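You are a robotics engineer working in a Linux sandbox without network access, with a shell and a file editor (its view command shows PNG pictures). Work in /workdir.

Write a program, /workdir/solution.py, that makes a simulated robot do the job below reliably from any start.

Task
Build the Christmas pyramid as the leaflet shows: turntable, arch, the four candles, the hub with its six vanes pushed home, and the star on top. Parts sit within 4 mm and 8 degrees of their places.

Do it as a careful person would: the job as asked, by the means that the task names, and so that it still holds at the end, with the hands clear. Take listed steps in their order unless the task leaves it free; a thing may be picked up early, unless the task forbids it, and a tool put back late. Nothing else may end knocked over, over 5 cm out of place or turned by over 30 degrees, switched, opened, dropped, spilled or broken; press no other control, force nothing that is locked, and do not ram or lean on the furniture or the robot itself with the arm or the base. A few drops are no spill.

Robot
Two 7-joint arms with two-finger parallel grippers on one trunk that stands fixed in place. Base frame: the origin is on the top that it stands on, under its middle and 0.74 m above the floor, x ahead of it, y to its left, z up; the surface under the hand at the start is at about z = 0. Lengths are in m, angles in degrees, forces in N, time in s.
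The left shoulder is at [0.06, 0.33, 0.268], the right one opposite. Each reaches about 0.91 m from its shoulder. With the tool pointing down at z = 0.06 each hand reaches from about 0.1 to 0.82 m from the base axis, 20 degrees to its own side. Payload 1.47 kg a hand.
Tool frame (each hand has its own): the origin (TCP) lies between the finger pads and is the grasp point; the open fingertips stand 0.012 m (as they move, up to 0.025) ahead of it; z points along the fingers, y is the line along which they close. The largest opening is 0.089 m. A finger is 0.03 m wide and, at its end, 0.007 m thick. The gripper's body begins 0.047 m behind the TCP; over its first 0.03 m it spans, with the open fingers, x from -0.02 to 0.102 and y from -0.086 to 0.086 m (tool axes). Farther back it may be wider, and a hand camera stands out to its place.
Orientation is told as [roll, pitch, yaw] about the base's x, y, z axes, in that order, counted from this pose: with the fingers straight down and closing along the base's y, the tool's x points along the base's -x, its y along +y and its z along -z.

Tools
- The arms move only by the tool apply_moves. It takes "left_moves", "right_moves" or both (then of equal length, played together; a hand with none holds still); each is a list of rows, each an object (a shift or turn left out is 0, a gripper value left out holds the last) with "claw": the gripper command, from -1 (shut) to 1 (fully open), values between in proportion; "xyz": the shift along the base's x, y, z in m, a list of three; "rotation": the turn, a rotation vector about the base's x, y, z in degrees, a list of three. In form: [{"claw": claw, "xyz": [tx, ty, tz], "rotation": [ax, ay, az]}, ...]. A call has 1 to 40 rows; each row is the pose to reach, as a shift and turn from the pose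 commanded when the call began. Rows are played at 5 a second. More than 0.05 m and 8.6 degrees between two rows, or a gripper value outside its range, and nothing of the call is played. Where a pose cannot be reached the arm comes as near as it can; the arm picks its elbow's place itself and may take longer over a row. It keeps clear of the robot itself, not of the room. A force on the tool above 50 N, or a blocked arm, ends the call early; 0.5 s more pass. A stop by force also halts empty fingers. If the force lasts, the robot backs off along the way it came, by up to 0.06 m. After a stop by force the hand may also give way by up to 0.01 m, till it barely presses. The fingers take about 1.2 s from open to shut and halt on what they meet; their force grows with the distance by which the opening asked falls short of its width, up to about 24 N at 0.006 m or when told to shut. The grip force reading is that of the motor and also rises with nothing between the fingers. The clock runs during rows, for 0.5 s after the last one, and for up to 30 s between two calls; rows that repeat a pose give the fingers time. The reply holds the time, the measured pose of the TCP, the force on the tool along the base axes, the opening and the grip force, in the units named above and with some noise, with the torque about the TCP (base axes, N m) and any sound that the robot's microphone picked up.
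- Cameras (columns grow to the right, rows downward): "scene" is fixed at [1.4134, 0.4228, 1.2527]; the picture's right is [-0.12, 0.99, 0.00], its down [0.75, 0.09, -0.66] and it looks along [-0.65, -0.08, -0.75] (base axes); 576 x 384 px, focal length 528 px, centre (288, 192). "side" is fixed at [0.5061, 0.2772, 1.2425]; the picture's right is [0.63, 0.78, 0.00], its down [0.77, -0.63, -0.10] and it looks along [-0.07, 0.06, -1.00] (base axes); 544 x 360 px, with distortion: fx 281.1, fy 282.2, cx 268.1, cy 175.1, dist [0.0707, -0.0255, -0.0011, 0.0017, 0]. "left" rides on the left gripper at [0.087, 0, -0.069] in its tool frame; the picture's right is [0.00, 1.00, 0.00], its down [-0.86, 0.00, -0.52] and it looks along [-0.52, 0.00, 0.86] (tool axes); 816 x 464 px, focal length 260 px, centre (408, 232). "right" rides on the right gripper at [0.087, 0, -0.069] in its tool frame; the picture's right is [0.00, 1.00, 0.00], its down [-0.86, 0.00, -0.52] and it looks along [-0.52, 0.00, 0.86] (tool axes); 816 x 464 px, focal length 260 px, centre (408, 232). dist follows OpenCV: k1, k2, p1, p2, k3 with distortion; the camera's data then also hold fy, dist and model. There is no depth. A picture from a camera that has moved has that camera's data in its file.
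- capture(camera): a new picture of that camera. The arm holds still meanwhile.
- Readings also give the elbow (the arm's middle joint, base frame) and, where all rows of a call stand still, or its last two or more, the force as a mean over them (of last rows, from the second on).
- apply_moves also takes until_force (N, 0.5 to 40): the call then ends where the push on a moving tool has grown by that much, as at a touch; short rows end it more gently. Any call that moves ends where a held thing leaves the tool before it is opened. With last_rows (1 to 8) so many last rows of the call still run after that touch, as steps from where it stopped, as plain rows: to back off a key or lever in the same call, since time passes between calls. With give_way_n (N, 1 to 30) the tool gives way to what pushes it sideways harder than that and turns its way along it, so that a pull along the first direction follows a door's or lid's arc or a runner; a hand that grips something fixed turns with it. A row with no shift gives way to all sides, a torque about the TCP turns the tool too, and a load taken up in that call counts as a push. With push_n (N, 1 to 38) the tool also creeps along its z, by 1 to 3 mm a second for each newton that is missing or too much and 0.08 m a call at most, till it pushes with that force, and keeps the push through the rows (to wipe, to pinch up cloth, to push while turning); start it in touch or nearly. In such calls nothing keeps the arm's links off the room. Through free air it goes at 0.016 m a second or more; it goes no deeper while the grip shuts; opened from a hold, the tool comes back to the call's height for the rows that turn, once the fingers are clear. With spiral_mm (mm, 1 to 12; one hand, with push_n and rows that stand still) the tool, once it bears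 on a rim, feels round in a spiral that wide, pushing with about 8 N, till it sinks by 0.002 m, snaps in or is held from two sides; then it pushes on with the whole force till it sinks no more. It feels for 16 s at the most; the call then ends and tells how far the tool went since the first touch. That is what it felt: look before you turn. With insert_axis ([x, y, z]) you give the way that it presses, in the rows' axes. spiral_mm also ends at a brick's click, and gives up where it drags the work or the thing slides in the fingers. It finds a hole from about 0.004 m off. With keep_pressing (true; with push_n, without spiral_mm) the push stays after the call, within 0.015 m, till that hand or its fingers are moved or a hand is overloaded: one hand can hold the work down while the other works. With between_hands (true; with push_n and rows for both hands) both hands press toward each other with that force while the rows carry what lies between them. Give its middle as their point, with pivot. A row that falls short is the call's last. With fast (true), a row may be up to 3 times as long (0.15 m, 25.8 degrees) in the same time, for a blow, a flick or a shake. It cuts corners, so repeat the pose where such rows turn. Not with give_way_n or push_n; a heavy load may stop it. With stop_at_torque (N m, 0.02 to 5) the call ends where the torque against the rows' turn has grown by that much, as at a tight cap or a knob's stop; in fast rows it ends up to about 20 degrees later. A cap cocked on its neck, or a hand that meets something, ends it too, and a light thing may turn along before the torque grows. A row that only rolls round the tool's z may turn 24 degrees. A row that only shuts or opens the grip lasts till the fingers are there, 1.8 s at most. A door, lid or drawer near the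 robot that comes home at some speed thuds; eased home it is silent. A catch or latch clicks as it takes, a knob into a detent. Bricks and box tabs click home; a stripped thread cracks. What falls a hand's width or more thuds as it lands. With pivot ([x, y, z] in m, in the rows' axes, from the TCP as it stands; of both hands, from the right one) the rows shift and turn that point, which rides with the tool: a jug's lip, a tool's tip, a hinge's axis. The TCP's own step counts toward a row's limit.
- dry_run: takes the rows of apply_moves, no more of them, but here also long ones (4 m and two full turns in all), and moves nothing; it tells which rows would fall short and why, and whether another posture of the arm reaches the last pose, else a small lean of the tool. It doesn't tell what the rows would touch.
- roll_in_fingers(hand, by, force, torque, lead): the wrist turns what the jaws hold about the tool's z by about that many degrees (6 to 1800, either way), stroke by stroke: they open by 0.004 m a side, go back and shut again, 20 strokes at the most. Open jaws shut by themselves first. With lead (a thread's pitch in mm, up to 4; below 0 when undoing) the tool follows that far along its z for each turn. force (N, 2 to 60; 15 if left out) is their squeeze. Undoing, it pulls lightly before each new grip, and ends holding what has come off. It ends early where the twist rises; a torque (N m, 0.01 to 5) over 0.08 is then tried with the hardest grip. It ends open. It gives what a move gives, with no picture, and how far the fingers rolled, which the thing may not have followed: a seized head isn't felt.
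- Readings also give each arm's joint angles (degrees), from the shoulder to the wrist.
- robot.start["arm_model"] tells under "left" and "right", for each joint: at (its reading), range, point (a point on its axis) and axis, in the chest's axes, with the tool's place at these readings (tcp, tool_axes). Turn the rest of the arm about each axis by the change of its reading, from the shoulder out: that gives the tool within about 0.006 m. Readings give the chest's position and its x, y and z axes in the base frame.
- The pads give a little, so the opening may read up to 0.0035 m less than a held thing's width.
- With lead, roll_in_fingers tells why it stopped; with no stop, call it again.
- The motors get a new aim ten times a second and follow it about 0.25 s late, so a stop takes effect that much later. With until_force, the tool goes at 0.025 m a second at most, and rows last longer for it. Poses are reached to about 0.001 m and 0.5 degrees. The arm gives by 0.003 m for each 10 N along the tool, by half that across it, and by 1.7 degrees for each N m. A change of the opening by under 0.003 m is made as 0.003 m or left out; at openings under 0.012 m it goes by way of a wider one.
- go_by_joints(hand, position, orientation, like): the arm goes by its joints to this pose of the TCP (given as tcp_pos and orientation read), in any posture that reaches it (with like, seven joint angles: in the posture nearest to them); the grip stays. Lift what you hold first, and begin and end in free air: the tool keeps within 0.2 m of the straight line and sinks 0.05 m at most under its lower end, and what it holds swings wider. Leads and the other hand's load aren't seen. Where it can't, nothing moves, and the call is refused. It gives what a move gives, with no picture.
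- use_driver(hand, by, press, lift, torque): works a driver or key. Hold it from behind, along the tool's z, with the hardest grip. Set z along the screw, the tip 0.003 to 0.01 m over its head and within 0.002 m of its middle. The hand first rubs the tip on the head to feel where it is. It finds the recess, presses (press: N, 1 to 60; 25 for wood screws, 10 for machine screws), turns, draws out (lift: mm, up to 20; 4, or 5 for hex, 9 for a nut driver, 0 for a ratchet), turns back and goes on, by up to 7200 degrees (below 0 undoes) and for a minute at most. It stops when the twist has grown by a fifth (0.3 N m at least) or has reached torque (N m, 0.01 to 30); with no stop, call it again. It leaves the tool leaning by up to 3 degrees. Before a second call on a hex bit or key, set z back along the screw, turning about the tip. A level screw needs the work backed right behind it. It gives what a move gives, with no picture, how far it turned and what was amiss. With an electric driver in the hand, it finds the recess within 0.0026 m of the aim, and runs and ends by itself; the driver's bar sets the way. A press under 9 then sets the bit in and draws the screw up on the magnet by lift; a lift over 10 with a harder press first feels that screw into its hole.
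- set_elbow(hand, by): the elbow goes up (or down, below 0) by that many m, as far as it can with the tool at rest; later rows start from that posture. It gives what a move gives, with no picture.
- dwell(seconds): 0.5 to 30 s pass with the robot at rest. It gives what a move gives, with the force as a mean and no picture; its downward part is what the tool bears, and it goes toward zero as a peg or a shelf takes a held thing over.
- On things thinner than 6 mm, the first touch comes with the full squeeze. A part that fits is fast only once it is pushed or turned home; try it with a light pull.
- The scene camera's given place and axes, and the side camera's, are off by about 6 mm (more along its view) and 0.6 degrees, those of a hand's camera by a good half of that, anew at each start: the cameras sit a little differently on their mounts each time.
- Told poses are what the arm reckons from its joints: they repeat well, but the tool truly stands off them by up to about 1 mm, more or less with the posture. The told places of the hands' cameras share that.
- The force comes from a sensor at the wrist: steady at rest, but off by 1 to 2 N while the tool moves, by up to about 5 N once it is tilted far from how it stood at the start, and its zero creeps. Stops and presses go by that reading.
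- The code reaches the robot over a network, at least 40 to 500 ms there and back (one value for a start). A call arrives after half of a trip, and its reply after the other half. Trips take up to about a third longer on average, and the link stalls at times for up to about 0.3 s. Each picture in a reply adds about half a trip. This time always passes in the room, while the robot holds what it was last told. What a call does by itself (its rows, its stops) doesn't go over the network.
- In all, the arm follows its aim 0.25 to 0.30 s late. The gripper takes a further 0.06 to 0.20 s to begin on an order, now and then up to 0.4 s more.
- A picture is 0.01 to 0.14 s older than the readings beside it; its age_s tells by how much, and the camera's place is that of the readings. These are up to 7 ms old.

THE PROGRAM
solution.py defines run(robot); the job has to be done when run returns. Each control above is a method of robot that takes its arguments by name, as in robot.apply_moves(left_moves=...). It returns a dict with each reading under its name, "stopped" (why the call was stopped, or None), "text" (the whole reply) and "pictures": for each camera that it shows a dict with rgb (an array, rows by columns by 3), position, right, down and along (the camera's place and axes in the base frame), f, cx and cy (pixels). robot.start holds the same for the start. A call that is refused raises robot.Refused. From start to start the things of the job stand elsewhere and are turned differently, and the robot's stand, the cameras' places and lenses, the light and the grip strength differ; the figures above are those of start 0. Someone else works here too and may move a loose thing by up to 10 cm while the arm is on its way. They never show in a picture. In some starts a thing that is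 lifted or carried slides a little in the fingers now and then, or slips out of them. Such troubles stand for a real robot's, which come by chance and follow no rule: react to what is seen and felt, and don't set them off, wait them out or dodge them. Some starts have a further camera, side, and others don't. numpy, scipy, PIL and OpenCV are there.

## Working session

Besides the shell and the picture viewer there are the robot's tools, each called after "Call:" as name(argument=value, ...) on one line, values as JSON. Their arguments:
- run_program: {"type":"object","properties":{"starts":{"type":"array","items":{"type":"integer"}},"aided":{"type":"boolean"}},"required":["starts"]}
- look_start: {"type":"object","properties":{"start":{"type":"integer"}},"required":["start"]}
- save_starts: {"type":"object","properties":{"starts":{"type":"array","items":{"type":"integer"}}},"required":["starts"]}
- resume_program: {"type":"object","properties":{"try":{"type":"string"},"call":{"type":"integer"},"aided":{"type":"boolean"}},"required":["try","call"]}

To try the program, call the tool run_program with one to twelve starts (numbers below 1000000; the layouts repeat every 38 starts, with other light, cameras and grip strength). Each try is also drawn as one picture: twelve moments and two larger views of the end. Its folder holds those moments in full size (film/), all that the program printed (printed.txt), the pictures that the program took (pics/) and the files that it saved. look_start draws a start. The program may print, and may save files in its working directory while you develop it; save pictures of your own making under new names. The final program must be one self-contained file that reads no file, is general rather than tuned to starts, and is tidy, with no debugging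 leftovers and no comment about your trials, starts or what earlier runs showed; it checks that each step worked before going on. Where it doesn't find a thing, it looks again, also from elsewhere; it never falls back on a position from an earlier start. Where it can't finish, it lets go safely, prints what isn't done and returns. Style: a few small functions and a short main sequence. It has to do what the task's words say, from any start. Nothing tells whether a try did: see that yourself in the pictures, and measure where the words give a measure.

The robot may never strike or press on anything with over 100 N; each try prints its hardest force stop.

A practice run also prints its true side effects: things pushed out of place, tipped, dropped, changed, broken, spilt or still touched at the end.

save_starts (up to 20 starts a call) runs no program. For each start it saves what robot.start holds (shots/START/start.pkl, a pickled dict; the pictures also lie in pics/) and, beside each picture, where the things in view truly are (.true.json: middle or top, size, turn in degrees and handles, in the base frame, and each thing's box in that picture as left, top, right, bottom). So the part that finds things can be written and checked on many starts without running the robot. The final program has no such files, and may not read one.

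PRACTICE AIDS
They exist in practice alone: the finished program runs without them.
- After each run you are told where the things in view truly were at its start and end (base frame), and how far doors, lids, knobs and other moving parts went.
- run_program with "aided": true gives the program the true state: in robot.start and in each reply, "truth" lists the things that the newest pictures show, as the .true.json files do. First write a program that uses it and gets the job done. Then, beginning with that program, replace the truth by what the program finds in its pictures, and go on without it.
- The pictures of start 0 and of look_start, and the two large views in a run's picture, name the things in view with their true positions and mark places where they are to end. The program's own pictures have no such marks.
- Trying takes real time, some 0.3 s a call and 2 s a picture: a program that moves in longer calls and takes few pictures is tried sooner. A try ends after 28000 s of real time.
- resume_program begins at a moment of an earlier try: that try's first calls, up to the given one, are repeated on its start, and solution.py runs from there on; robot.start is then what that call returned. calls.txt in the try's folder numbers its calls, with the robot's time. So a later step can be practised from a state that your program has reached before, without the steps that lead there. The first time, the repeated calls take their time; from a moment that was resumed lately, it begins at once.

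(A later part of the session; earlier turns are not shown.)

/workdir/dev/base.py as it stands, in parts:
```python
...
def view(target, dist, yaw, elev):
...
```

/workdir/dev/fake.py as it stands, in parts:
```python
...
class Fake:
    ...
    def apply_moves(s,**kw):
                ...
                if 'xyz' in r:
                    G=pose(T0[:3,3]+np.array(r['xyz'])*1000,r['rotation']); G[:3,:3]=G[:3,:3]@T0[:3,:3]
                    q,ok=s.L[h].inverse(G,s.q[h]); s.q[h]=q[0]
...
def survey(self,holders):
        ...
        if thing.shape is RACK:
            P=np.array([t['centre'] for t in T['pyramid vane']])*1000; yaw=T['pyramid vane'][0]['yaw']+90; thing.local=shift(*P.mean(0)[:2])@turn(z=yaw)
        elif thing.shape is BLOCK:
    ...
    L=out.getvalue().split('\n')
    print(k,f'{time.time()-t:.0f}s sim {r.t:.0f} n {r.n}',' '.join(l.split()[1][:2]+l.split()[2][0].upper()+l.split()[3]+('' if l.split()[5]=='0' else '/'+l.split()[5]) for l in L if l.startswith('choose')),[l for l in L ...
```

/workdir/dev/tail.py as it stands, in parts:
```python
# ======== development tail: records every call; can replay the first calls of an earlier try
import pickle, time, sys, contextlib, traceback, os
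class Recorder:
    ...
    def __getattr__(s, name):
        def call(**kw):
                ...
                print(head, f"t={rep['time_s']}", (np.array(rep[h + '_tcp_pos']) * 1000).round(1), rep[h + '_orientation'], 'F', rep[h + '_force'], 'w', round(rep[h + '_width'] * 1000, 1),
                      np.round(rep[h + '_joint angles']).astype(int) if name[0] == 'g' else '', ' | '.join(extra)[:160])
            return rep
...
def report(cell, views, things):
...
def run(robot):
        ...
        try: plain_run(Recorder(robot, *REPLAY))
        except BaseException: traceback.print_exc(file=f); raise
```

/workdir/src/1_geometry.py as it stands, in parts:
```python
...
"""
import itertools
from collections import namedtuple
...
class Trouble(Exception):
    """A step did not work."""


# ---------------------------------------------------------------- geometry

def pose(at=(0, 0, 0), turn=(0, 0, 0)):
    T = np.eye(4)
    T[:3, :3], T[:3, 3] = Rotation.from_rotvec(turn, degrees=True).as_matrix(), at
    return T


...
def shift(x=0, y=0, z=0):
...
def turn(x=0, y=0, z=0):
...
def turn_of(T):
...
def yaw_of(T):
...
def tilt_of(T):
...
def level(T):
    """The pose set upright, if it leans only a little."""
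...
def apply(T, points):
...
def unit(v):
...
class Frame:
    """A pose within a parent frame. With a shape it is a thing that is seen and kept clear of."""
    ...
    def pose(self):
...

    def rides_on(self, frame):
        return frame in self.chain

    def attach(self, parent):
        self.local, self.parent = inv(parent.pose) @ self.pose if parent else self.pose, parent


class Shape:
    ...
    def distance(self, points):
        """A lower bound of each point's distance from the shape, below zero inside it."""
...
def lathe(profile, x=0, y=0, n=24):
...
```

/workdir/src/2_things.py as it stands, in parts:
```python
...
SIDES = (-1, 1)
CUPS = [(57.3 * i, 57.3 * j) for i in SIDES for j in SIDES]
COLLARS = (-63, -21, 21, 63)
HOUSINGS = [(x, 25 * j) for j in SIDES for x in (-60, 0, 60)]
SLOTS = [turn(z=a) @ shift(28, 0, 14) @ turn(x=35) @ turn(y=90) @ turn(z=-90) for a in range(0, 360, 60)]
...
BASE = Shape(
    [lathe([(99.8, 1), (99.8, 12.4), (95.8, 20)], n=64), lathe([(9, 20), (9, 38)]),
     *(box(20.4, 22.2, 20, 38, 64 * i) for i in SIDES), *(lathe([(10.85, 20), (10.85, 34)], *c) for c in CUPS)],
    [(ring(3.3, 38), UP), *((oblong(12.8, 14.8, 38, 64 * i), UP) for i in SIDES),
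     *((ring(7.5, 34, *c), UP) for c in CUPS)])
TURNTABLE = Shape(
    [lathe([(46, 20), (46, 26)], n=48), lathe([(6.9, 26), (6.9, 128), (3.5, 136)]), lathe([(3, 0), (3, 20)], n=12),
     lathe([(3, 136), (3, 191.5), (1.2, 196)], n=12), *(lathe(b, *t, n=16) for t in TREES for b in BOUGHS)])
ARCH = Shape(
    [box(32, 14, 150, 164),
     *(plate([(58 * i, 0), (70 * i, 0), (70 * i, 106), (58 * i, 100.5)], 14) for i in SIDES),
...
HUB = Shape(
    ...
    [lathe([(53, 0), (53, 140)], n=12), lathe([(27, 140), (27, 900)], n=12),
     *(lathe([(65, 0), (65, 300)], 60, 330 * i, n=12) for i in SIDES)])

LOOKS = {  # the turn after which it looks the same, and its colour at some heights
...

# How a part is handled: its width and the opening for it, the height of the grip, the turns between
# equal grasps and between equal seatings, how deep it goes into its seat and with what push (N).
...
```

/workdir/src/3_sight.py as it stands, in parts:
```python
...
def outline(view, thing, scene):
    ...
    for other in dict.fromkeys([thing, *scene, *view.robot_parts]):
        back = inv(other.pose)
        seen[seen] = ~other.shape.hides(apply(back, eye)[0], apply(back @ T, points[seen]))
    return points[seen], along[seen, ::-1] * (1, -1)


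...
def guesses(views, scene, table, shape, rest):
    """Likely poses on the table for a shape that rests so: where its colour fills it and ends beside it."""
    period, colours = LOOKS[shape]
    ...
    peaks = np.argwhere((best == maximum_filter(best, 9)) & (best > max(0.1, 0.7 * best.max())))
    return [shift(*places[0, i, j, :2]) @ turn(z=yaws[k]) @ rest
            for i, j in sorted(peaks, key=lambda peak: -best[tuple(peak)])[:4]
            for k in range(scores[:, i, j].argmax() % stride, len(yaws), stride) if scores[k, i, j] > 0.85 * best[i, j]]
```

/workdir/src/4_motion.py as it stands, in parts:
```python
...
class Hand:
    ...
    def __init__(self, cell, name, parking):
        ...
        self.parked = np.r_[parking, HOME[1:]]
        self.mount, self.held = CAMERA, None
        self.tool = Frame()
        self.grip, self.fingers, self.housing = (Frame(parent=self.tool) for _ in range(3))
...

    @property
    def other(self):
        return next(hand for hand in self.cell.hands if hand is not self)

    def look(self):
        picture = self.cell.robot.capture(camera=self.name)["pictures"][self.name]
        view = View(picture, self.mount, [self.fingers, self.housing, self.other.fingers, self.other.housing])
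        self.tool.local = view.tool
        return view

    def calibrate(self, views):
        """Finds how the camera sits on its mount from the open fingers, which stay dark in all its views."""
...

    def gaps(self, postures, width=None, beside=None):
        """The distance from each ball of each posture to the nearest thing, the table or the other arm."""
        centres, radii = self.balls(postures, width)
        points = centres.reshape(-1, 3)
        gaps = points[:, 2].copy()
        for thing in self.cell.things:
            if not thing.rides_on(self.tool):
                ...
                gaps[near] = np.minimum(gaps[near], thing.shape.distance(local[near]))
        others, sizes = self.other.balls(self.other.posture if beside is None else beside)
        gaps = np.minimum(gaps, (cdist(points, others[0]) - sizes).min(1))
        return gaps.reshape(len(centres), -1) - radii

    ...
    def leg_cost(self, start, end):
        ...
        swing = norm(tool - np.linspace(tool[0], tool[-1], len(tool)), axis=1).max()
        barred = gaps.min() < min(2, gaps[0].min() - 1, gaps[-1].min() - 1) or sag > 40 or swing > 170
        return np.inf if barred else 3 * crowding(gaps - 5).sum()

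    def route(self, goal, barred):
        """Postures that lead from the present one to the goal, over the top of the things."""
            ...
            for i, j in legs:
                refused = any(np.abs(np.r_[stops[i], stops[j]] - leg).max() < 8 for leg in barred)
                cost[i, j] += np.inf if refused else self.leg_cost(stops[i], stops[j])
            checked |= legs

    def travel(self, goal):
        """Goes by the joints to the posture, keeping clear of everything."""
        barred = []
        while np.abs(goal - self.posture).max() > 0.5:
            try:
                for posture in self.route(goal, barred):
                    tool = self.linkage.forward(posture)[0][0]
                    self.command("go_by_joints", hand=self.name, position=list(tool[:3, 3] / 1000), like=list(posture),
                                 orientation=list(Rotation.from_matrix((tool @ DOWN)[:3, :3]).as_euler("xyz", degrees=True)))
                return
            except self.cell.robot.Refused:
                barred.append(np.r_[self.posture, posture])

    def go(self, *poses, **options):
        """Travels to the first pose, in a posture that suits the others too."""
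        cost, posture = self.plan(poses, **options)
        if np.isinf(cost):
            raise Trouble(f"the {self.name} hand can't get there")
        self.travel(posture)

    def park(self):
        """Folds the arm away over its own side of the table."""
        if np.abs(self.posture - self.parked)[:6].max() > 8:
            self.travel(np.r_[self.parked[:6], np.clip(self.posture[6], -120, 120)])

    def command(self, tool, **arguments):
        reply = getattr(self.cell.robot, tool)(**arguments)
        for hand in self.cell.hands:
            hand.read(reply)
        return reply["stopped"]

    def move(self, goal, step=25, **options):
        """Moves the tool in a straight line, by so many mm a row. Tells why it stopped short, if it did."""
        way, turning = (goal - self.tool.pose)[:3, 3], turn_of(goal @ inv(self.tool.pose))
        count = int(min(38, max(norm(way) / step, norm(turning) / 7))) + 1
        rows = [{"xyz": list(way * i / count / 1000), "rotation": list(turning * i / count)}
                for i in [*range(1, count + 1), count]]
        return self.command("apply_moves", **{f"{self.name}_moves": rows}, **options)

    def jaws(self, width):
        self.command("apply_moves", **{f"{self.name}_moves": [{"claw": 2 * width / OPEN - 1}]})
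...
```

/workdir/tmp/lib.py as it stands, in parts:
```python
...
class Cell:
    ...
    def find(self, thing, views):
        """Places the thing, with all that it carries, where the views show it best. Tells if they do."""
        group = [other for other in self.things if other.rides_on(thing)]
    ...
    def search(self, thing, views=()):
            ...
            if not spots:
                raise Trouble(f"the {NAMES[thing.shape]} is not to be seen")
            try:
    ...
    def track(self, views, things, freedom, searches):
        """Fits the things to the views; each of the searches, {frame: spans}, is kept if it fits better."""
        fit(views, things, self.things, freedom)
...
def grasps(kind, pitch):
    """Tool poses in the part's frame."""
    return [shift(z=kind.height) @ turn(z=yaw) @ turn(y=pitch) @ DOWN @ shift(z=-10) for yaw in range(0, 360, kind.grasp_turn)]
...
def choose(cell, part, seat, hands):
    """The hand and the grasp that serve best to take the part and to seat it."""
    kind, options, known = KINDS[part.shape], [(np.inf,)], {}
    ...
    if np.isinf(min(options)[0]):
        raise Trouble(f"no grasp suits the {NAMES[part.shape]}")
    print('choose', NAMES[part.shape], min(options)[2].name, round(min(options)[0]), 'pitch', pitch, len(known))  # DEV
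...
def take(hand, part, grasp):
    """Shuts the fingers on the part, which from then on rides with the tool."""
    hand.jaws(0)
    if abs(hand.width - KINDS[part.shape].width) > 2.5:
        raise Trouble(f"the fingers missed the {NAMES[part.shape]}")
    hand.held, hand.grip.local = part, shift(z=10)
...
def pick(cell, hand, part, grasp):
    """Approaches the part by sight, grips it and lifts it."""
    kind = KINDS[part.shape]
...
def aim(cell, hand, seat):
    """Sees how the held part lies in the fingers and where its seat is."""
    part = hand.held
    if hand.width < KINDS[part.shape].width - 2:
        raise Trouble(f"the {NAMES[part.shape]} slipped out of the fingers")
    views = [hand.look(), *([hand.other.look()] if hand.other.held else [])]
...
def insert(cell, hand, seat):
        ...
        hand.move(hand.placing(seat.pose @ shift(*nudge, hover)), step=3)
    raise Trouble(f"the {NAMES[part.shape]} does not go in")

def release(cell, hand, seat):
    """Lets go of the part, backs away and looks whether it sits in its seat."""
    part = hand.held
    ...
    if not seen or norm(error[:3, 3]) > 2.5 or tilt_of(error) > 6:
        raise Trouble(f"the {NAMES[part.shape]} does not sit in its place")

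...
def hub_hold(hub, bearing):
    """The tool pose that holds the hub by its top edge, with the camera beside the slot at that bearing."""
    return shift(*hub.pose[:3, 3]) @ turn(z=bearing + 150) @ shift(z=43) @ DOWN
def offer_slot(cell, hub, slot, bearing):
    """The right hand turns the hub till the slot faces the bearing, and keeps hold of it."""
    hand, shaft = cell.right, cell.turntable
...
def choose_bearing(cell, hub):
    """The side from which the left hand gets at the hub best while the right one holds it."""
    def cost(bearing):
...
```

View /workdir/tmp/a.png

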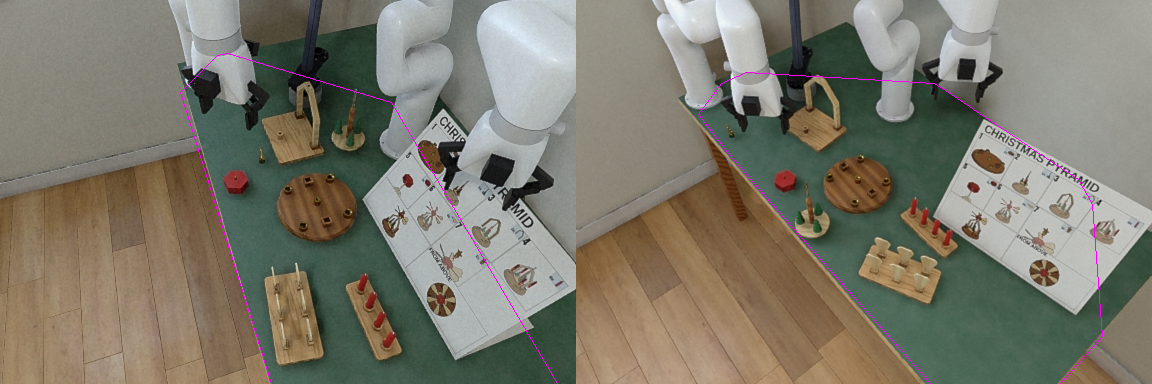

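```bash
cd /workdir; cp -r src tmp/src_v1; python - <<'EOF'
import re
def sub(f, a, b, n=1):
    s=open(f).read(); assert s.count(a)>=1, (f,a); open(f,'w').write(s.replace(a,b) if n==0 else s.replace(a,b,n))
g='src/1_geometry.py'
sub(g,'''    """A step did not work."""
''','''    """A step did not work."""


class Missing(Trouble):
    """A thing is not where it was."""

    def __init__(self, thing):
        super().__init__(f"the {NAMES[thing.shape]} is not where it was")
        self.thing = thing
''')
sub(g,'''    def rides_on(self, frame):
        return frame in self.chain

    def attach(self, parent):
        self.local, self.parent = inv(parent.pose) @ self.pose if parent else self.pose, parent
''','''    @property
    def stack(self):
        """This thing and the things that it stands on."""
        return [frame for frame in self.chain if frame.shape]

    def rides_on(self, frame):
        return frame in self.chain

    def attach(self, parent):
        self.local, self.parent = inv(parent.pose) @ self.pose, parent
''')
t='src/2_things.py'
sub(t,'''     *(lathe([(65, 0), (65, 300)], 60, 330 * i, n=12) for i in SIDES)])
''','''     *(lathe([(r, 0), (r, top)], 60, 330 * i, n=12) for i in SIDES for r, top in ((92, 115), (66, 300)))])
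WALLS = np.array([(0.707, -0.707, 0, 425), (0.707, 0.707, 0, 480)])  # normal and offset
''')
s=open(t).read(); s=s[:s.index('# How a part is handled')]+'''# How a part is handled: its width and the opening for it, the height and the turns of the grip,
# the turn between equal seatings, how deep it goes into its seat and with what push (N).
Kind = namedtuple("Kind", "width opening height yaws seat_turn depth push")
ANY = range(0, 360, 30)
KINDS = {TURNTABLE: Kind(6, 45, 183, ANY, 30, 16, 3), ARCH: Kind(14, 45, 158, (0, 180), 180, 48, 5),
         CANDLE: Kind(14, 36, 58, ANY, 30, 14, 5), HUB: Kind(56, 76, 20, ANY[1::2], 30, 20, 3),
         VANE: Kind(3, 25, 68, (0, 180), 180, 15, 8), STAR: Kind(4, 30, 36, (0, 180), 60, 12, 3)}

'''; open(t,'w').write(s)
v='src/3_sight.py'
sub(v,'''    return [shift(*places[0, i, j, :2]) @ turn(z=yaws[k]) @ rest
''','''    return [shift(*places[0, i, j, :2]) @ turn(z=yaws[k])
''')
sub(v,'"""Likely poses on the table','"""Likely places on the table')
m='src/4_motion.py'
sub(m,'''        self.mount, self.held = CAMERA, None
''','''        self.mount, self.held, self.origin, self.anchored = CAMERA, None, None, False
''')
sub(m,'''    def gaps(self, postures, width=None, beside=None):
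        """The distance from each ball of each posture to the nearest thing, the table or the other arm."""
        centres, radii = self.balls(postures, width)
        points = centres.reshape(-1, 3)
        gaps = points[:, 2].copy()
''','''    def distance(self, points, postures):
        """Each point's distance from this arm, shoulder included, in any of the postures."""
        _, joints, axes = self.linkage.forward(postures)
        shoulder = np.stack([joints[:, 1] + 72 * i * axes[:, 1] for i in SIDES] + [joints[:, 1:3].mean(1)], 1)
        centres, radii = self.balls(postures)
        centres, radii = np.hstack([centres, shoulder]), np.r_[radii, 72, 72, 80]
        return np.min([(cdist(points, each) - radii).min(1) for each in centres], 0)

    def gaps(self, postures, width=None, beside=None):
        """The distance from each ball of each posture to the nearest thing, the room or the other arm."""
        centres, radii = self.balls(postures, width)
        points = centres.reshape(-1, 3)
        gaps = np.min([points[:, 2] - self.cell.floor, *(points @ WALLS[:, :3].T + WALLS[:, 3]).T,
                       self.other.distance(points, self.other.posture if beside is None else beside)], 0)
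''')
sub(m,'''        others, sizes = self.other.balls(self.other.posture if beside is None else beside)
        gaps = np.minimum(gaps, (cdist(points, others[0]) - sizes).min(1))
''','')
sub(m,'''        barred = gaps.min() < min(2, gaps[0].min() - 1, gaps[-1].min() - 1) or sag > 40 or swing > 170
''','''        barred = (gaps < np.minimum(gaps[0], gaps[-1]).clip(None, 4) - 2).any() or sag > 40 or swing > 170
''')
s=open(m).read(); s=s[:s.index('    def travel(self, goal):')]+'''    def travel(self, goal):
        """Goes by the joints to the posture, keeping clear of everything."""
        refused = []
        while len(refused) < 4:
            try:
                for posture in self.route(goal, refused):
                    tool = self.linkage.forward(posture)[0][0]
                    orientation = Rotation.from_matrix((tool @ DOWN)[:3, :3]).as_euler("xyz", degrees=True)
                    if self.command("go_by_joints", hand=self.name, position=list(tool[:3, 3] / 1000),
                                    orientation=list(orientation), like=list(posture)):
                        raise Trouble(f"the {self.name} arm was stopped on its way")
                return
            except self.cell.robot.Refused:
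                refused.append(np.r_[self.posture, posture])
        raise Trouble(f"the {self.name} arm finds no way")

    def go(self, *poses, **options):
        """Travels to the first pose, in a posture that suits the others too."""
        cost, posture = self.plan(poses, **options)
        if np.isinf(cost):
            raise Trouble(f"the {self.name} hand can't get there")
        self.travel(posture)

    def park(self):
        """Folds the arm away over its own side of the table, unless it steadies the work."""
        if not self.anchored and np.abs(self.posture - self.parked)[:6].max() > 8:
            self.travel(np.r_[self.parked[:6], np.clip(self.posture[6], -120, 120)])

    def command(self, tool, **arguments):
        reply = getattr(self.cell.robot, tool)(**arguments)
        for hand in self.cell.hands:
            hand.read(reply)
        return reply["stopped"]

    def move(self, goal, step=25, **options):
        """Brings the held part, or else the tool, straight to the goal, by so many mm a row.

        Tells why it stopped short, if it did. Turns too small for the arm to follow are left out.
        """
        now = (self.held or self.tool).pose
        way, turning, pivot = (goal - now)[:3, 3], turn_of(goal @ inv(now)), (now - self.tool.pose)[:3, 3]
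        turning *= norm(turning) > 0.8
        count = int(min(38, max(norm(way) / step, norm(turning) / 6))) + 1
        rows = [{"xyz": list(way * i / count / 1000), "rotation": list(turning * i / count)}
                for i in [*range(1, count + 1), count]]
        return self.command("apply_moves", **{f"{self.name}_moves": rows}, pivot=list(pivot / 1000), **options)

    def jaws(self, width):
        if abs(width - self.width) > 1:
            self.command("apply_moves", **{f"{self.name}_moves": [{"claw": 2 * width / OPEN - 1}]})

'''; open(m,'w').write(s)
sub(m,'def route(self, goal, barred):','def route(self, goal, refused):')
sub(m,'''                refused = any(np.abs(np.r_[stops[i], stops[j]] - leg).max() < 8 for leg in barred)
                cost[i, j] += np.inf if refused else self.leg_cost(stops[i], stops[j])
''','''                barred = any(np.abs(np.r_[stops[i], stops[j]] - leg).max() < 8 for leg in refused)
                cost[i, j] += np.inf if barred else self.leg_cost(stops[i], stops[j])
''')
EOF
cat > src/5_cell.py <<'EOF'
# ---------------------------------------------------------------- knowing where the things are

SURVEY = {"left": [(450, 400, -10), (480, 340, -100), (330, 250, -170), (470, 330, -260)],
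          "right": [(400, 40, 100), (300, -80, 140), (320, -30, -160)]}
TALLEST = 270
SEEN = 0.3

# How far a fit may shift and turn a thing on the table, in its seat or in the fingers, and a camera.
SLIDE, PLAY, SLIP = (2, 2, 0.7, 0.2, 0.2, 2), (0.4, 0.4, 0.4, 1.5, 1.5, 2), (1, 0.15, 0.7, 0.3, 2, 0.5)
OWN_CAMERA, OTHER_CAMERA = (0.1, 0.1, 0.1, 0.05, 0.05, 0.05), (2, 2, 2, 0.3, 0.3, 0.3)


def settle(frame, candidates, score):
    """Gives the frame the best of the candidate poses; the score may also refine them."""
    scored = []
    for frame.local in candidates:
        scored.append((score(), len(scored), frame.local))
    frame.local = max(scored)[2]
    return max(scored)[0]


class Cell:
    """The robot and the things around it. A loose thing's parent is its spot on the table."""

    def __init__(self, robot):
        self.robot, self.things, self.floor = robot, [Frame(shape=TRUNK)], 0
        self.hands = self.left, self.right = Hand(self, "left", -35), Hand(self, "right", -10)

    def riders(self, frame):
        return [thing for thing in self.things if thing.rides_on(frame)]

    def survey(self, holders):
        """Looks over the table from above, calibrates the cameras and finds the holders."""
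        views = []
        for hand in self.hands:
            own = [hand.look(), *self.views_from((hand, *place) for place in SURVEY[hand.name])]
            hand.calibrate(own)
            views += own
        self.table = table_outline(views)
        for thing, *contents in holders:
            self.things += [thing, *contents]
            self.search(thing, views)

    def views_from(self, places):
        """Views from those of the places that can be reached high above all things."""
        for hand, x, y, yaw in places:
            self.floor = TALLEST
            try:
                hand.other.park()
                hand.go(shift(x, y, TALLEST + 50) @ turn(z=yaw) @ DOWN)
            except Trouble:
                continue
            finally:
                self.floor = 0
            yield hand.look()

    def find(self, thing, views):
        """Places the thing, with all that it carries, where the views show it best. Tells if they do."""
        group, spot, shape = self.riders(thing), thing.parent, thing.shape
        scene = [other for other in self.things if other not in group]
        step, period, found = np.clip(shape.radius / 30, 2, 6), LOOKS[shape][0], [(0, 0, thing.local, spot.local)]
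        match = lambda: scan(views, group, self.things, spot, (2 * step, 2 * step, 0, 0, 0, period / 24), 0.75 * step)
        for thing.local in [shift(z=height) for height in ((0, 12) if shape in KINDS else (0,))]:
            if places := guesses(views, scene, self.table, shape, thing.local):
                found.append((settle(spot, places, match), len(found), thing.local, spot.local))
        _, _, thing.local, spot.local = max(found)
        scan(views, group, self.things, spot, (shape.radius / 2, 0, 0, 0, 0, 0))
        fit(views, group, self.things, {spot: (3, 3, 0.3, 0.01, 0.01, 3)})
        turned = [spot.local @ turn(z=yaw) for yaw in range(0, 360, period)]
        if settle(spot, turned, lambda: support(views, group, self.things)) > SEEN:
            print('find', NAMES[shape], thing.pose[:3, 3], round(yaw_of(thing.pose), 1), round(support(views, group, self.things), 2))  # DEV
            return True
        _, _, thing.local, spot.local = found[0]
        return False

    def search(self, thing, views=()):
        """Finds a loose thing in the views, or in more of them from elsewhere. Returns the views."""
        places = [(hand, *place) for hand in self.hands if not hand.held for place in SURVEY[hand.name]]
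        places.sort(key=lambda place: norm(thing.pose[:2, 3] - place[1:3]))
        views, more = list(views), self.views_from(places + [(hand, x, y, yaw + 180) for hand, x, y, yaw in places])
        while len(views) < 3 or not self.find(thing, views):
            views.append(next(more, None))
            if not views[-1]:
                raise Trouble(f"the {NAMES[thing.shape]} is not to be seen")
        return views

    def watch(self, hand, goal):
        """Brings the other hand's camera to the side of the held part, clear of its way to the goal."""
        foot, other = hand.held.pose[:3, 3], hand.other
        beside = [hand.posture, hand.linkage.inverse(goal, hand.posture)[0][0]]
        options = []
        for heading, dip in itertools.product(yaw_of(hand.tool.pose) + np.arange(0, 360, 30), (20, 40)):
            tool = looking(foot, 290, heading, dip)
            eye = (tool @ CAMERA)[:3, 3]
            hidden = any(thing.shape.hides(*(apply(inv(thing.pose), [p]) for p in (eye, foot))).any()
                         for thing in self.things if thing is not hand.held)
            cost, posture = other.plan([tool], beside=beside)
            askew = abs(unit(foot - eye) @ hand.tool.pose[:3, 0])
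            options.append((cost + 150 * hidden + 150 * askew + dip, len(options), posture))
        for cost, _, posture in sorted(options)[:3]:
            print('   watch', round(min(cost, 9999)), _)  # DEV
            with contextlib.suppress(Trouble):
                return np.isinf(cost) or other.travel(posture)

    def track(self, views, things, freedom, searches):
        """Fits the things to the views; each of the searches, {frame: spans}, is kept if it fits better."""
        fit(views, things, self.things, freedom)
        for frame, spans in searches.items():
            moved = [thing for thing in things if thing.rides_on(frame)]
            before, kept = support(views, moved, self.things), [each.local for each in freedom]
            scan(views, moved, self.things, frame, spans)
            fit(views, things, self.things, freedom)
            if support(views, moved, self.things) < before + 0.03:
                for each, local in zip(freedom, kept):
                    each.local = local

    def check(self, hands, thing, also=(), freedom=(), searches=()):
        """Looks at a thing and at what it stands on, and corrects their poses. Returns the views."""
        views = [hand.look() for hand in hands]
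        *carried, root = thing.stack
        spot, on_table = root.parent, not root.parent.parent
        if on_table:
            spot.local = shift(*spot.local[:2, 3]) @ turn(z=yaw_of(spot.local))
        freedom = {spot: SLIDE if on_table else OTHER_CAMERA[:3] + PLAY[3:], **dict.fromkeys(carried, PLAY),
                   **dict(zip((view.camera for view in views), (OWN_CAMERA, OTHER_CAMERA))), **dict(freedom)}
        things = list(dict.fromkeys([*thing.stack, *self.riders(thing), *also]))
        self.track(views, things, freedom, {spot: (6, 6, 0, 0, 0, 4), **dict(searches)})
        report(self, views, [*thing.stack, *also])  # DEV
        if min(support(views, [each], self.things) for each in (thing, root)) < SEEN:
            raise Missing(thing)
        return views


EOF
cat > src/6_job.py <<'EOF'
# ---------------------------------------------------------------- handling the parts

PAD = shift(z=10)  # where the fingers hold, in the tool frame
NUDGES = [(0, 0), (0, 0), (0.9, 0), (-0.9, 0), (0, 0.9), (0, -0.9), (1.8, 0), (-1.8, 0), (0, 1.8), (0, -1.8)]


def grasps(kind, pitch):
    """Tool poses in the part's frame."""
    return [shift(z=kind.height) @ turn(z=yaw) @ turn(y=pitch) @ DOWN @ inv(PAD) for yaw in kind.yaws]


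def drawn_out(part):
    """The part's pose once it is lifted clear of what it stands in."""
    return level(part.pose) @ shift(z=KINDS[part.shape].depth + 25)


def pick_run(part, grasp):
    tool = level(part.pose) @ grasp
    return tool @ shift(z=-60), tool, drawn_out(part) @ grasp


def place_run(kind, place, grasp):
    return place @ shift(z=kind.depth + 25) @ grasp, place @ grasp, place @ grasp @ shift(z=-45)


def choose(part, seat, hands, tried):
    """The hand and the grasp that serve best to take the part and to seat it."""
    kind, options, known = KINDS[part.shape], [(np.inf,)], {}

    def cost(hand, run):
        key = hand, (np.round(run[1], 2) + 0).tobytes()
        if key not in known:
            known[key] = hand.plan(run, width=kind.opening, beside=None if hand.other.anchored else hand.other.parked)[0]
        return known[key]

    for pitch in (0, 20, -20, 40, -40):
        for hand, grasp in itertools.product(hands, grasps(kind, pitch)):
            failures = sum(hand is used and np.allclose(grasp, way) for used, way in tried)
            total = abs(pitch) + 100 * failures + cost(hand, pick_run(part, grasp))
            if total < min(options)[0]:
                places = (seat.pose @ turn(z=spin) for spin in range(0, 360, kind.seat_turn))
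                total += min(cost(hand, place_run(kind, place, grasp)) for place in places)
                options.append((total, len(options), hand, grasp))
        if min(options)[0] < 150:
            break
    if np.isinf(min(options)[0]):
        raise Trouble(f"no grasp suits the {NAMES[part.shape]}")
    print('choose', NAMES[part.shape].replace(' ', ''), min(options)[2].name, round(min(options)[0]), 'pitch', round(tilt_of(min(options)[3] @ DOWN)), len(known))  # DEV
    return min(options)[2:]


def take(hand, part):
    """Shuts the fingers on the part, which from then on rides with the tool."""
    hand.jaws(0)
    if abs(hand.width - KINDS[part.shape].width) > 2.5:
        hand.jaws(KINDS[part.shape].opening)
        raise Trouble(f"the fingers missed the {NAMES[part.shape]}")
    hand.held, hand.origin, hand.grip.local = part, Frame(part.local, part.parent), PAD
    part.attach(hand.grip)


def let_go(hand, onto):
    part, hand.held, hand.anchored = hand.held, None, False
    hand.jaws(KINDS[part.shape].opening)
    part.attach(onto)


def pick(cell, hand, part, grasp):
    """Approaches the part by sight, grips it and lifts it."""
    lean = {part: (0, 0, 0, 6, 4, 0)} if part.parent.shape else {}
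    hand.other.park()
    hand.jaws(KINDS[part.shape].opening)
    hand.go(*pick_run(part, grasp))
    cell.check([hand], part, searches=lean)
    hand.move(level(part.pose) @ grasp @ shift(z=-25))
    cell.check([hand], part, searches=lean)
    tool = level(part.pose) @ grasp
    if hand.move(tool, step=2.5, until_force=5) or norm((tool - hand.tool.pose)[:3, 3]) > 3:
        hand.move(tool @ shift(z=-40), step=8)
        raise Trouble(f"the hand did not get to the {NAMES[part.shape]}")
    take(hand, part)
    gripped = inv(hand.tool.pose) @ tool @ inv(grasp)
    part.local = inv(PAD) @ shift(y=(inv(grasp) - gripped)[1, 3]) @ gripped
    hand.move(drawn_out(part), step=5)


def aim(cell, hand, seat):
    """Sees how the held part lies in the fingers and where its seat is."""
    part = hand.held
    if hand.width < KINDS[part.shape].width - 2:
        raise Trouble(f"the {NAMES[part.shape]} slipped out of the fingers")
    cell.check([hand, hand.other], seat.parent, [part], {hand.grip: SLIP}, {hand.grip: (8, 0, 10, 0, 12, 0)})


def approach(cell, hand, seat):
    """Carries the held part to above its seat, turned in the handiest of the ways that fit."""
    kind, grasp = KINDS[hand.held.shape], inv(hand.held.pose) @ hand.tool.pose
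    run = lambda: place_run(kind, seat.pose, grasp)
    hand.other.park()
    seatings = [seat.local @ turn(z=spin) for spin in range(0, 360, kind.seat_turn)]
    settle(seat, seatings, lambda: -hand.plan(run(), width=kind.opening)[0])
    hand.go(*run(), width=kind.opening)
    if not hand.other.anchored:
        cell.watch(hand, run()[1])


def insert(cell, hand, seat):
    """Lines the held part up with its seat and feels it in."""
    part, kind = hand.held, KINDS[hand.held.shape]
    offset = lambda: (inv(seat.pose) @ part.pose)[:3, 3]
    hover = kind.depth + 5
    for nudge in NUDGES:
        for _ in range(3):
            aim(cell, hand, seat)
            off = norm(offset() - (0, 0, hover))
            print('   off', offset(), turn_of(inv(seat.pose) @ part.pose), 'slip', hand.grip.local[:3, 3], turn_of(hand.grip.local))  # DEV
            hand.move(seat.pose @ shift(*nudge, hover), step=8)
            if off < 3:
                break
        hand.move(seat.pose @ shift(*nudge, -kind.push / 2), step=1, until_force=kind.push)
        print('   height', offset())  # DEV
        if offset()[2] < 2:
            return
        hover = min(offset()[2], kind.depth) + 5
        hand.move(seat.pose @ shift(*nudge, hover), step=3)
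    raise Trouble(f"the {NAMES[part.shape]} does not go in")


def release(cell, hand, seat):
    """Lets go of the part, backs away and looks whether it sits in its seat."""
    part = hand.held
    let_go(hand, seat.parent)
    part.local = seat.local
    hand.move(hand.tool.pose @ shift(z=-45), step=8)
    cell.check([hand, hand.other], part, freedom={part: (0.4, 0.4, 3, 1.5, 1.5, 2)}, searches={part: (0, 0, 20, 0, 0, 0)})
    error = inv(seat.pose) @ part.pose
    print('   seated', error[:3, 3], turn_of(error))  # DEV
    if norm(error[:3, 3]) > 2.5 or tilt_of(error) > 6:
        raise Trouble(f"the {NAMES[part.shape]} does not sit in its place")


def put_back(hand):
    """Sets the held part down where it was taken from."""
    part, origin = hand.held, hand.origin
    if not hand.anchored:
        hand.move(part.pose @ shift(z=KINDS[part.shape].depth + 15), step=5)
        run = place_run(KINDS[part.shape], origin.pose, inv(part.pose) @ hand.tool.pose)
        hand.other.park()
        hand.go(*run, width=KINDS[part.shape].opening)
        hand.move(origin.pose @ shift(z=-2), step=2, until_force=4)
    let_go(hand, origin.parent)
    hand.move(hand.tool.pose @ shift(z=-45), step=8)


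def install(cell, part, seat, hands):
    """Takes the part to its seat; after a mishap it finds what has moved and tries again."""
    print('=====', NAMES[part.shape])  # DEV
    hand, tried = hands[0], []
    for _ in range(6):
        try:
            if hand.held is not part:
                hand, grasp = choose(part, seat, hands, tried)
                tried.append((hand, grasp))
                pick(cell, hand, part, grasp)
            approach(cell, hand, seat)
            insert(cell, hand, seat)
            return release(cell, hand, seat)
        except Missing as missing:
            print('MISHAP', missing)  # DEV
            tried.clear()
            cell.search(missing.thing.stack[-1])
        except Trouble as trouble:
            print('MISHAP', trouble)  # DEV
            if 'slipped' in str(trouble): list(cell.views_from((h, *p) for h in cell.hands if not h.anchored for p in SURVEY[h.name])); raise  # DEV
            if hand.held:
                put_back(hand)
    raise Trouble(f"the {NAMES[part.shape]} could not be put in its place")


# ---------------------------------------------------------------- the vanes

def hub_hold(hub, bearing):
    """The tool pose that holds the hub by its top edge, with the camera beside the slot at that bearing."""
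    return shift(*hub.pose[:3, 3]) @ turn(z=bearing + 150) @ shift(z=43) @ DOWN


def offer_slot(cell, hub, slot, bearing):
    """The right hand turns the hub till the slot faces the bearing, and keeps hold of it."""
    hand = cell.right
    facing = lambda: np.degrees(np.arctan2(*(hub.pose @ slot)[1::-1, 2]))
    if hand.held:
        let_go(hand, hand.origin.parent)
        hand.move(shift(z=22) @ hand.tool.pose, step=8)
        hand.move(shift(z=22) @ hub_hold(hub, facing()))
    else:
        hand.jaws(KINDS[HUB].opening)
        hand.go(shift(z=30) @ hub_hold(hub, facing()), hub_hold(hub, facing()), hub_hold(hub, bearing))
    cell.check([hand], hub, freedom={hub: (2, 2, 1, 1.5, 1.5, 3)}, searches={hub: (4, 4, 0, 0, 0, 30)})
    hand.move(shift(z=12) @ hub_hold(hub, facing()))
    hand.move(hub_hold(hub, facing()), step=1.5, until_force=4)
    take(hand, hub)
    hand.anchored = True
    hand.move(level(hub.pose) @ turn(z=bearing - facing()))


def choose_bearing(cell, hub):
    """The side from which the left hand gets at the hub best while the right one holds it."""
    kind = KINDS[VANE]

    def cost(bearing):
        holds = [hub_hold(hub, bearing + a) for a in (0, -30, -60)]
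        holding, posture = cell.right.plan(holds, width=KINDS[HUB].opening, beside=cell.left.parked)
        seat = shift(*hub.pose[:3, 3]) @ turn(z=bearing) @ SLOTS[0] @ shift(z=-kind.depth)
        runs = [place_run(kind, seat, grasp) for grasp in grasps(kind, 0)]
        return holding + min(cell.left.plan(run, width=kind.opening, beside=posture)[0] for run in runs)

    print({b: round(min(cost(b), 9999)) for b in range(-15, 91, 15)})  # DEV
    return min(range(-15, 91, 5), key=cost)


def fit_vanes(cell, hub, vanes):
    bearing = choose_bearing(cell, hub)
    first = round((bearing - 30 - yaw_of(hub.pose)) / 60)
    for i, vane in enumerate(vanes):
        slot = SLOTS[(first - i) % 6]
        cell.left.park()
        offer_slot(cell, hub, slot, bearing)
        install(cell, vane, Frame(slot @ shift(z=-KINDS[VANE].depth), hub), [cell.left])
    put_back(cell.right)


# ---------------------------------------------------------------- the job

def run(robot):
    cell = Cell(robot)
    base, leaflet, rack, block, board, turntable, hub, star = (
        Frame(parent=Frame(shift(z=-999)), shape=shape) for shape in (BASE, LEAFLET, RACK, BLOCK, BOARD, TURNTABLE, HUB, STAR))
    arch = Frame(shift(0, 45, 12), board, ARCH)
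    candles = [Frame(shift(x, 0, 12), block, CANDLE) for x in COLLARS]
    vanes = [Frame(shift(x, y, 12), rack, VANE) for x, y in HOUSINGS]
    cell.survey([[base], [leaflet], [rack, *vanes], [block, *candles], [board, arch], [turntable], [hub], [star]])
    install(cell, turntable, Frame(shift(z=22), base), cell.hands)
    install(cell, arch, Frame(shift(z=20), base), cell.hands)
    for candle, cup in zip(candles, CUPS):
        install(cell, candle, Frame(shift(*cup, 20), base), cell.hands)
    install(cell, hub, Frame(shift(z=176), turntable), cell.hands)
    fit_vanes(cell, hub, vanes)
    install(cell, star, Frame(shift(z=26), hub), cell.hands)
    for hand in cell.hands:
        hand.park()
EOF
sed -i 's/^import itertools/import contextlib\nimport itertools/' src/1_geometry.py
python - <<'EOF'
s=open('/workdir/src/5_cell.py').read()
s=s.replace('''thing.shape.hides(*(apply(inv(thing.pose), [p]) for p in (eye, foot))).any()
                         for thing in self.things if thing is not hand.held)''','''thing.hides(eye, foot[None]) for thing in self.things if thing is not hand.held)''')
open('/workdir/src/5_cell.py','w').write(s)
s=open('/workdir/src/1_geometry.py').read()
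s=s.replace('''        self.local, self.parent = inv(parent.pose) @ self.pose, parent
''','''        self.local, self.parent = inv(parent.pose) @ self.pose, parent

    def hides(self, eye, points):
        back = inv(self.pose)
        return self.shape.hides(apply(back, [eye])[0], apply(back, points))
''')
open('/workdir/src/1_geometry.py','w').write(s)
s=open('/workdir/src/3_sight.py').read()
s=s.replace('''        back = inv(other.pose)
        seen[seen] = ~other.shape.hides(apply(back, eye)[0], apply(back @ T, points[seen]))
''','''        seen[seen] = ~other.hides(eye[0], apply(T, points[seen]))
''')
open('/workdir/src/3_sight.py','w').write(s)
s=open('/workdir/dev/fake.py').read()
s=s.replace("thing.local=","thing.parent.local=")
s=s.replace("""G=pose(T0[:3,3]+np.array(r['xyz'])*1000,r['rotation']); G[:3,:3]=G[:3,:3]@T0[:3,:3]""","""c=T0[:3,3]+np.array(kw.get('pivot',(0,0,0)))*1000; G=pose(c+np.array(r['xyz'])*1000,r['rotation'])@shift(*-c)@T0""")
s=s.replace("l.startswith(('{','Not','Trouble'))","l.startswith(('{','Not','MISHAP'))")
s=s.replace("""[l for l in L""","""'W',[int(l.split()[1]) for l in L if l.startswith('   watch')],[l for l in L""")
open('/workdir/dev/fake.py','w').write(s)
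s=open('/workdir/dev/tail.py').read()
s=s.replace("' | '.join(extra)[:160])","re.sub('hardest press[^|]*', '', ' | '.join(extra))[:160])").replace("import pickle, time,","import re, pickle, time,")
s=s.replace("except BaseException: traceback.print_exc(file=f); raise","except Exception: traceback.print_exc(file=f)")
open('/workdir/dev/tail.py','w').write(s)
EOF
dev/mk.sh; export OMP_NUM_THREADS=1; (python dev/fake.py $(seq 0 2 37) > tmp/f0.txt 2>&1 & python dev/fake.py $(seq 1 2 37) > tmp/f1.txt 2>&1; wait); sort -n tmp/f0.txt tmp/f1.txt | sed -e 's/{-15[^}]*\(30: [^}]*\)}/\1/; s/9999/-/g' | cut -c1-330
```

```text
0 12s sim 528 n 263 tuR15 arL93 caL50 caL92 caL66 caL59 huL37 vaL123 vaL101 vaL88 vaL120 vaL91 vaL83 stL122/20 W [51, 213, 92, 52, 79, 68, 101, 98] ['30: -, 45: 105, 60: 97, 75: -, 90: -']  
1 11s sim 518 n 262 tuR15 arL77 caL50 caL92 caL66 caL60 huL36 vaL108 vaL91 vaL83 vaL107 vaL85 vaL81 stL103/20 W [51, 213, 92, 52, 79, 67, 101, 120] ['30: -, 45: 105, 60: 97, 75: -, 90: -']  
2 11s sim 513 n 259 tuR16 arR66 caL62 caL96 caL65 caL58 huL36 vaL105 vaL87 vaL83 vaL102 vaL80 vaL81 stL119/20 W [51, 217, 85, 52, 79, 68, 101, 95] ['30: -, 45: 105, 60: 97, 75: -, 90: -']  
3 12s sim 531 n 265 tuR16 arL127 caL50 caL93 caL63 caL59 huL38 vaL129/20 vaL104 vaL89 vaL129 vaL95 vaL77 stL102/20 W [51, 213, 92, 52, 79, 68, 101, 158] ['30: -, 45: 105, 60: 97, 75: 89, 90: 95']  
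4 12s sim 523 n 259 tuR15 arR60 caL59 caL93 caL66 caL60 huL36 vaL91 vaL81 vaL81 vaL78 vaL77 vaL78 stR107/20 W [51, 217, 85, 52, 79, 68, 101, 86] ['30: -, 45: 105, 60: 97, 75: 89, 90: 92']  
5 14s sim 539 n 263 tuR21 arL87 caL53 caL96 caL64 caL58 huL37 vaL139/20 vaL105 vaL88 vaL132/20 vaL98 vaL81 stR98/20 W [51, 213, 92, 52, 79, 68, 109, 67] ['30: -, 45: 96, 60: 92, 75: -, 90: -']  
6 13s sim 528 n 261 tuR15 arR64 caL59 caL92 caL66 caL59 huL37 vaL149/20 vaL107 vaL98 vaL126 vaL92 vaL84 stR92/20 W [51, 217, 85, 52, 79, 68, 101, 80] ['30: -, 45: 105, 60: 97, 75: -, 90: -']  
7 13s sim 517 n 261 tuR16 arL70 caL49 caL91 caL70 caL63 huL37 vaL121 vaL100 vaL90 vaL115 vaL91 vaL78 stR100/20 W [51, 213, 92, 52, 79, 68, 101, 89] ['30: -, 45: 105, 60: 97, 75: 89, 90: -']  
8 12s sim 526 n 260 tuR16 arL85 caL52 caL93 caL65 caL60 huL38 vaL108 vaL83 vaL78 vaL98 vaL77 vaL77 stR104/20 W [51, 213, 92, 52, 79, 68, 101, 86] ['30: -, 45: 105, 60: 97, 75: 89, 90: 175']  
9 13s sim 517 n 264 tuR15 arR67 caL62 caL96 caL66 caL60 huL37 vaL131 vaL92 vaL79 vaL129 vaL84 vaL78 stR96/20 W [51, 217, 85, 52, 79, 68, 101, 86] ['30: -, 45: 105, 60: 97, 75: 92, 90: -']  
10 13s sim 530 n 265 tuL67 arR57 caL62 caL96 caL64 caL58 huL37 vaL96 vaL86 vaL85 vaL81 vaL81 vaL81 stR104/20 W [59, 215, 85, 52, 79, 68, 101, 89] ['30: -, 45: 105, 60: 97, 75: 90, 90: -']  
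11 13s sim 516 n 263 tuR15 arL73 caL49 caL92 caL67 caL63 huL37 vaL102 vaL87 vaL81 vaL99 vaL77 vaL77 stR102/20 W [49, 215, 92, 52, 79, 68, 101, 67] ['30: -, 45: 105, 60: 97, 75: 89, 90: -']  
12 12s sim 516 n 267 tuR14 arR65 caL59 caL93 caL64 caL60 huL36 vaL142 vaL99 vaL82 vaL142 vaL101 vaL75 stR102/20 W [51, 217, 85, 52, 79, 68, 101, 86] ['30: -, 45: 105, 60: 97, 75: 89, 90: 95']  
13 13s sim 523 n 267 tuR19 arR65 caL63 caL93 caL68 caL60 huL36 vaL134 vaL100 vaL83 vaL132 vaL88 vaL81 stR96/20 W [51, 217, 85, 52, 79, 68, 101, 80] ['30: -, 45: 105, 60: 97, 75: -, 90: -']  
14 13s sim 537 n 268 tuL65 arR72 caL59 caL92 caL66 caL60 huL37 vaL108 vaL97 vaL123/20 vaL95 vaL83 vaL80 stR101/20 W [73, 223, 85, 52, 79, 68, 101, 67] ['30: -, 45: 105, 60: 97, 75: 89, 90: -']  
15 12s sim 509 n 263 tuR35 arR65 caL58 caL92 caL68 caL63 huL37 vaL102 vaL84 vaL79 vaL103 vaL77 vaL77 stL105/20 W [51, 217, 85, 52, 79, 68, 101, 194] ['30: -, 45: 105, 60: 97, 75: 89, 90: -']  
16 13s sim 538 n 270 tuR15 arR63 caL60 caL94 caL63 caL59 huL37 vaL144/20 vaL128 vaL91 vaL146/20 vaL127 vaL83 stR94/20 W [51, 217, 85, 52, 79, 68, 101, 86] ['30: -, 45: 105, 60: 97, 75: 89, 90: 90']  
17 12s sim 521 n 263 tuR23 arL84 caL52 caL92 caL67 caL59 huR37 vaL111 vaL91 vaL83 vaL109 vaL84 vaL81 stR119/40 W [51, 213, 92, 52, 79, 68, 49, 75] ['30: -, 45: 107, 60: 100, 75: -, 90: -']  
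18 12s sim 520 n 264 tuL68 arR56 caL59 caL93 caL66 caL59 huL36 vaL128 vaL96 vaL82 vaL124 vaL82 vaL78 stR105/20 W [59, 215, 85, 52, 79, 68, 101, 67] ['30: -, 45: 105, 60: 97, 75: 89, 90: -']  
19 12s sim 521 n 264 tuR15 arL90 caL50 caL93 caL63 caL59 huL36 vaL96 vaL82 vaL79 vaL94 vaL76 vaL76 stL116/20 W [51, 213, 92, 52, 79, 68, 101, 159] ['30: -, 45: 105, 60: 97, 75: 89, 90: 93']  
20 12s sim 531 n 268 tuL63 arR53 caL59 caL94 caL62 caL59 huL36 vaL112 vaL98 vaL100 vaL104 vaL85 vaL78 stR160/20 W [64, 217, 85, 52, 79, 68, 101, 67] ['30: -, 45: 105, 60: 97, 75: 89, 90: -']  
21 12s sim 520 n 267 tuR14 arL109/20 caL58 caL97 caL63 caL59 huL37 vaL104 vaL89 vaL80 vaL99 vaL78 vaL76 stR102/20 W [51, 238, 95, 52, 79, 68, 101, 67] ['30: -, 45: 105, 60: 97, 75: 89, 90: 90']  
22 13s sim 537 n 267 tuL61 arL57 caL53 caL96 caL65 caL58 huL36 vaL101 vaL83 vaL79 vaL85 vaL78 vaL78 stR106/20 W [59, 214, 92, 52, 79, 68, 101, 67] ['30: -, 45: 105, 60: 97, 75: 89, 90: -']  
23 12s sim 529 n 265 tuL65 arR52 caL60 caL110 caL66 caL67 huL37 vaL110 vaL93 vaL84 vaL104 vaL85 vaL78 stL104/20 W [65, 232, 74, 52, 88, 54, 66, 153] ['30: 89, 45: 84, 60: 86, 75: 135, 90: -']  
24 13s sim 536 n 267 tuL64 arR67 caL62 caL97 caL65 caL58 huL37 vaL116 vaL99 vaL86 vaL109 vaL87 vaL82 stR147/20 W [59, 229, 85, 52, 79, 68, 101, 73] ['30: -, 45: 105, 60: 97, 75: -, 90: -']  
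25 12s sim 526 n 262 tuR18 arR66 caL61 caL92 caL66 caL59 huL38 vaL138/20 vaL110 vaL104 vaL128 vaL97 vaL84 stL104/20 W [51, 217, 85, 52, 79, 68, 101, 158] ['30: -, 45: 105, 60: 97, 75: 89, 90: -']  
26 13s sim 533 n 266 tuL69 arR57 caL58 caL93 caL65 caL59 huL36 vaL113 vaL95 vaL84 vaL105 vaL82 vaL78 stL105/20 W [59, 229, 85, 52, 79, 68, 101, 194] ['30: -, 45: 105, 60: 97, 75: 89, 90: -']  
27 12s sim 530 n 260 tuR16 arR55 caL59 caL92 caL66 caL59 huL36 vaL135/20 vaL106 vaL94 vaL133/20 vaL97 vaL80 stR102/20 W [92, 218, 85, 52, 79, 68, 101, 67] ['30: -, 45: 105, 60: 97, 75: 89, 90: 90']  
28 13s sim 531 n 259 tuR16 arL95/20 caL54 caL92 caL69 caL63 huR38 vaL134/20 vaL107 vaL97 vaL123 vaL92 vaL82 stR98/20 W [51, 238, 95, 52, 79, 68, 49, 86] ['30: -, 45: 107, 60: 100, 75: 93, 90: -']  
29 13s sim 523 n 264 tuR13 arL86 caL53 caL96 caL65 caL58 huL36 vaL115 vaL89 vaL82 vaL111 vaL81 vaL82 stR99/20 W [51, 213, 92, 52, 79, 68, 101, 73] ['30: -, 45: 105, 60: 97, 75: -, 90: -']  
30 13s sim 516 n 261 tuR14 arR60 caL59 caL93 caL65 caL60 huL40 vaL119 vaL101 vaL135/20 vaL107 vaL90 vaL83 stL102/20 W [51, 217, 85, 52, 79, 68, 109, 72] ['30: -, 45: 96, 60: 92, 75: -, 90: -']  
31 14s sim 493 n 242 tuR15 arR65 caL59 caL93 caL65 caL60 huL36 vaL147/20 vaL132 vaL109 vaL134/20 vaL108 vaL93 W [51, 217, 85, 52, 79, 68, 101] ['30: -, 45: 105, 60: 97, 75: 89, 90: -', 'MISHAP no grasp suits the star', 'MISHAP no grasp suits the star', 'MISHAP no grasp suits the star', 'MISHAP no grasp suits the star', 'MISHAP n
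32 12s sim 513 n 260 tuL71 arR57 caL59 caL92 caL65 caL60 huL37 vaL104 vaL89 vaL83 vaL99 vaL79 vaL80 stR104/20 W [59, 215, 85, 52, 79, 67, 101, 89] ['30: -, 45: 105, 60: 97, 75: 91, 90: -']  
33 12s sim 513 n 265 tuR18 arR60 caL59 caL93 caL66 caL59 huL36 vaL106 vaL85 vaL78 vaL110 vaL78 vaL75 stL105/20 W [51, 217, 85, 52, 79, 68, 101, 158] ['30: -, 45: 105, 60: 97, 75: 89, 90: 96']  
34 13s sim 534 n 265 tuL64 arR53 caL59 caL92 caL66 caL59 huL36 vaL119 vaL101 vaL92 vaL97 vaL85 vaL83 stR90/20 W [64, 217, 85, 52, 79, 68, 101, 80] ['30: -, 45: 105, 60: 97, 75: -, 90: -']  
35 16s sim 151 n 72 tuR15 arL92 caL236/40 caL247/40 caL260/40 W [51, 213, 87] ['MISHAP the left arm finds no way', 'MISHAP the left arm finds no way', 'MISHAP no grasp suits the candle', 'MISHAP no grasp suits the candle', 'MISHAP no grasp suits the candle', 'MISHAP no grasp suits the candle', 'MISHAP no grasp suits the candle',
36 13s sim 542 n 266 tuR13 arL86 caL50 caL93 caL66 caL60 huL37 vaL140/20 vaL109 vaL98 vaL135 vaL91 vaL81 stL123/20 W [51, 213, 92, 52, 79, 68, 101, 124] ['30: -, 45: 105, 60: 97, 75: 89, 90: -']  
37 12s sim 519 n 264 tuR16 arL93 caL49 caL92 caL69 caL63 huL37 vaL110 vaL86 vaL77 vaL116 vaL81 vaL74 stR100/20 W [51, 213, 92, 52, 79, 68, 101, 86] ['30: -, 45: 105, 60: 97, 75: 89, 90: 103']  
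```

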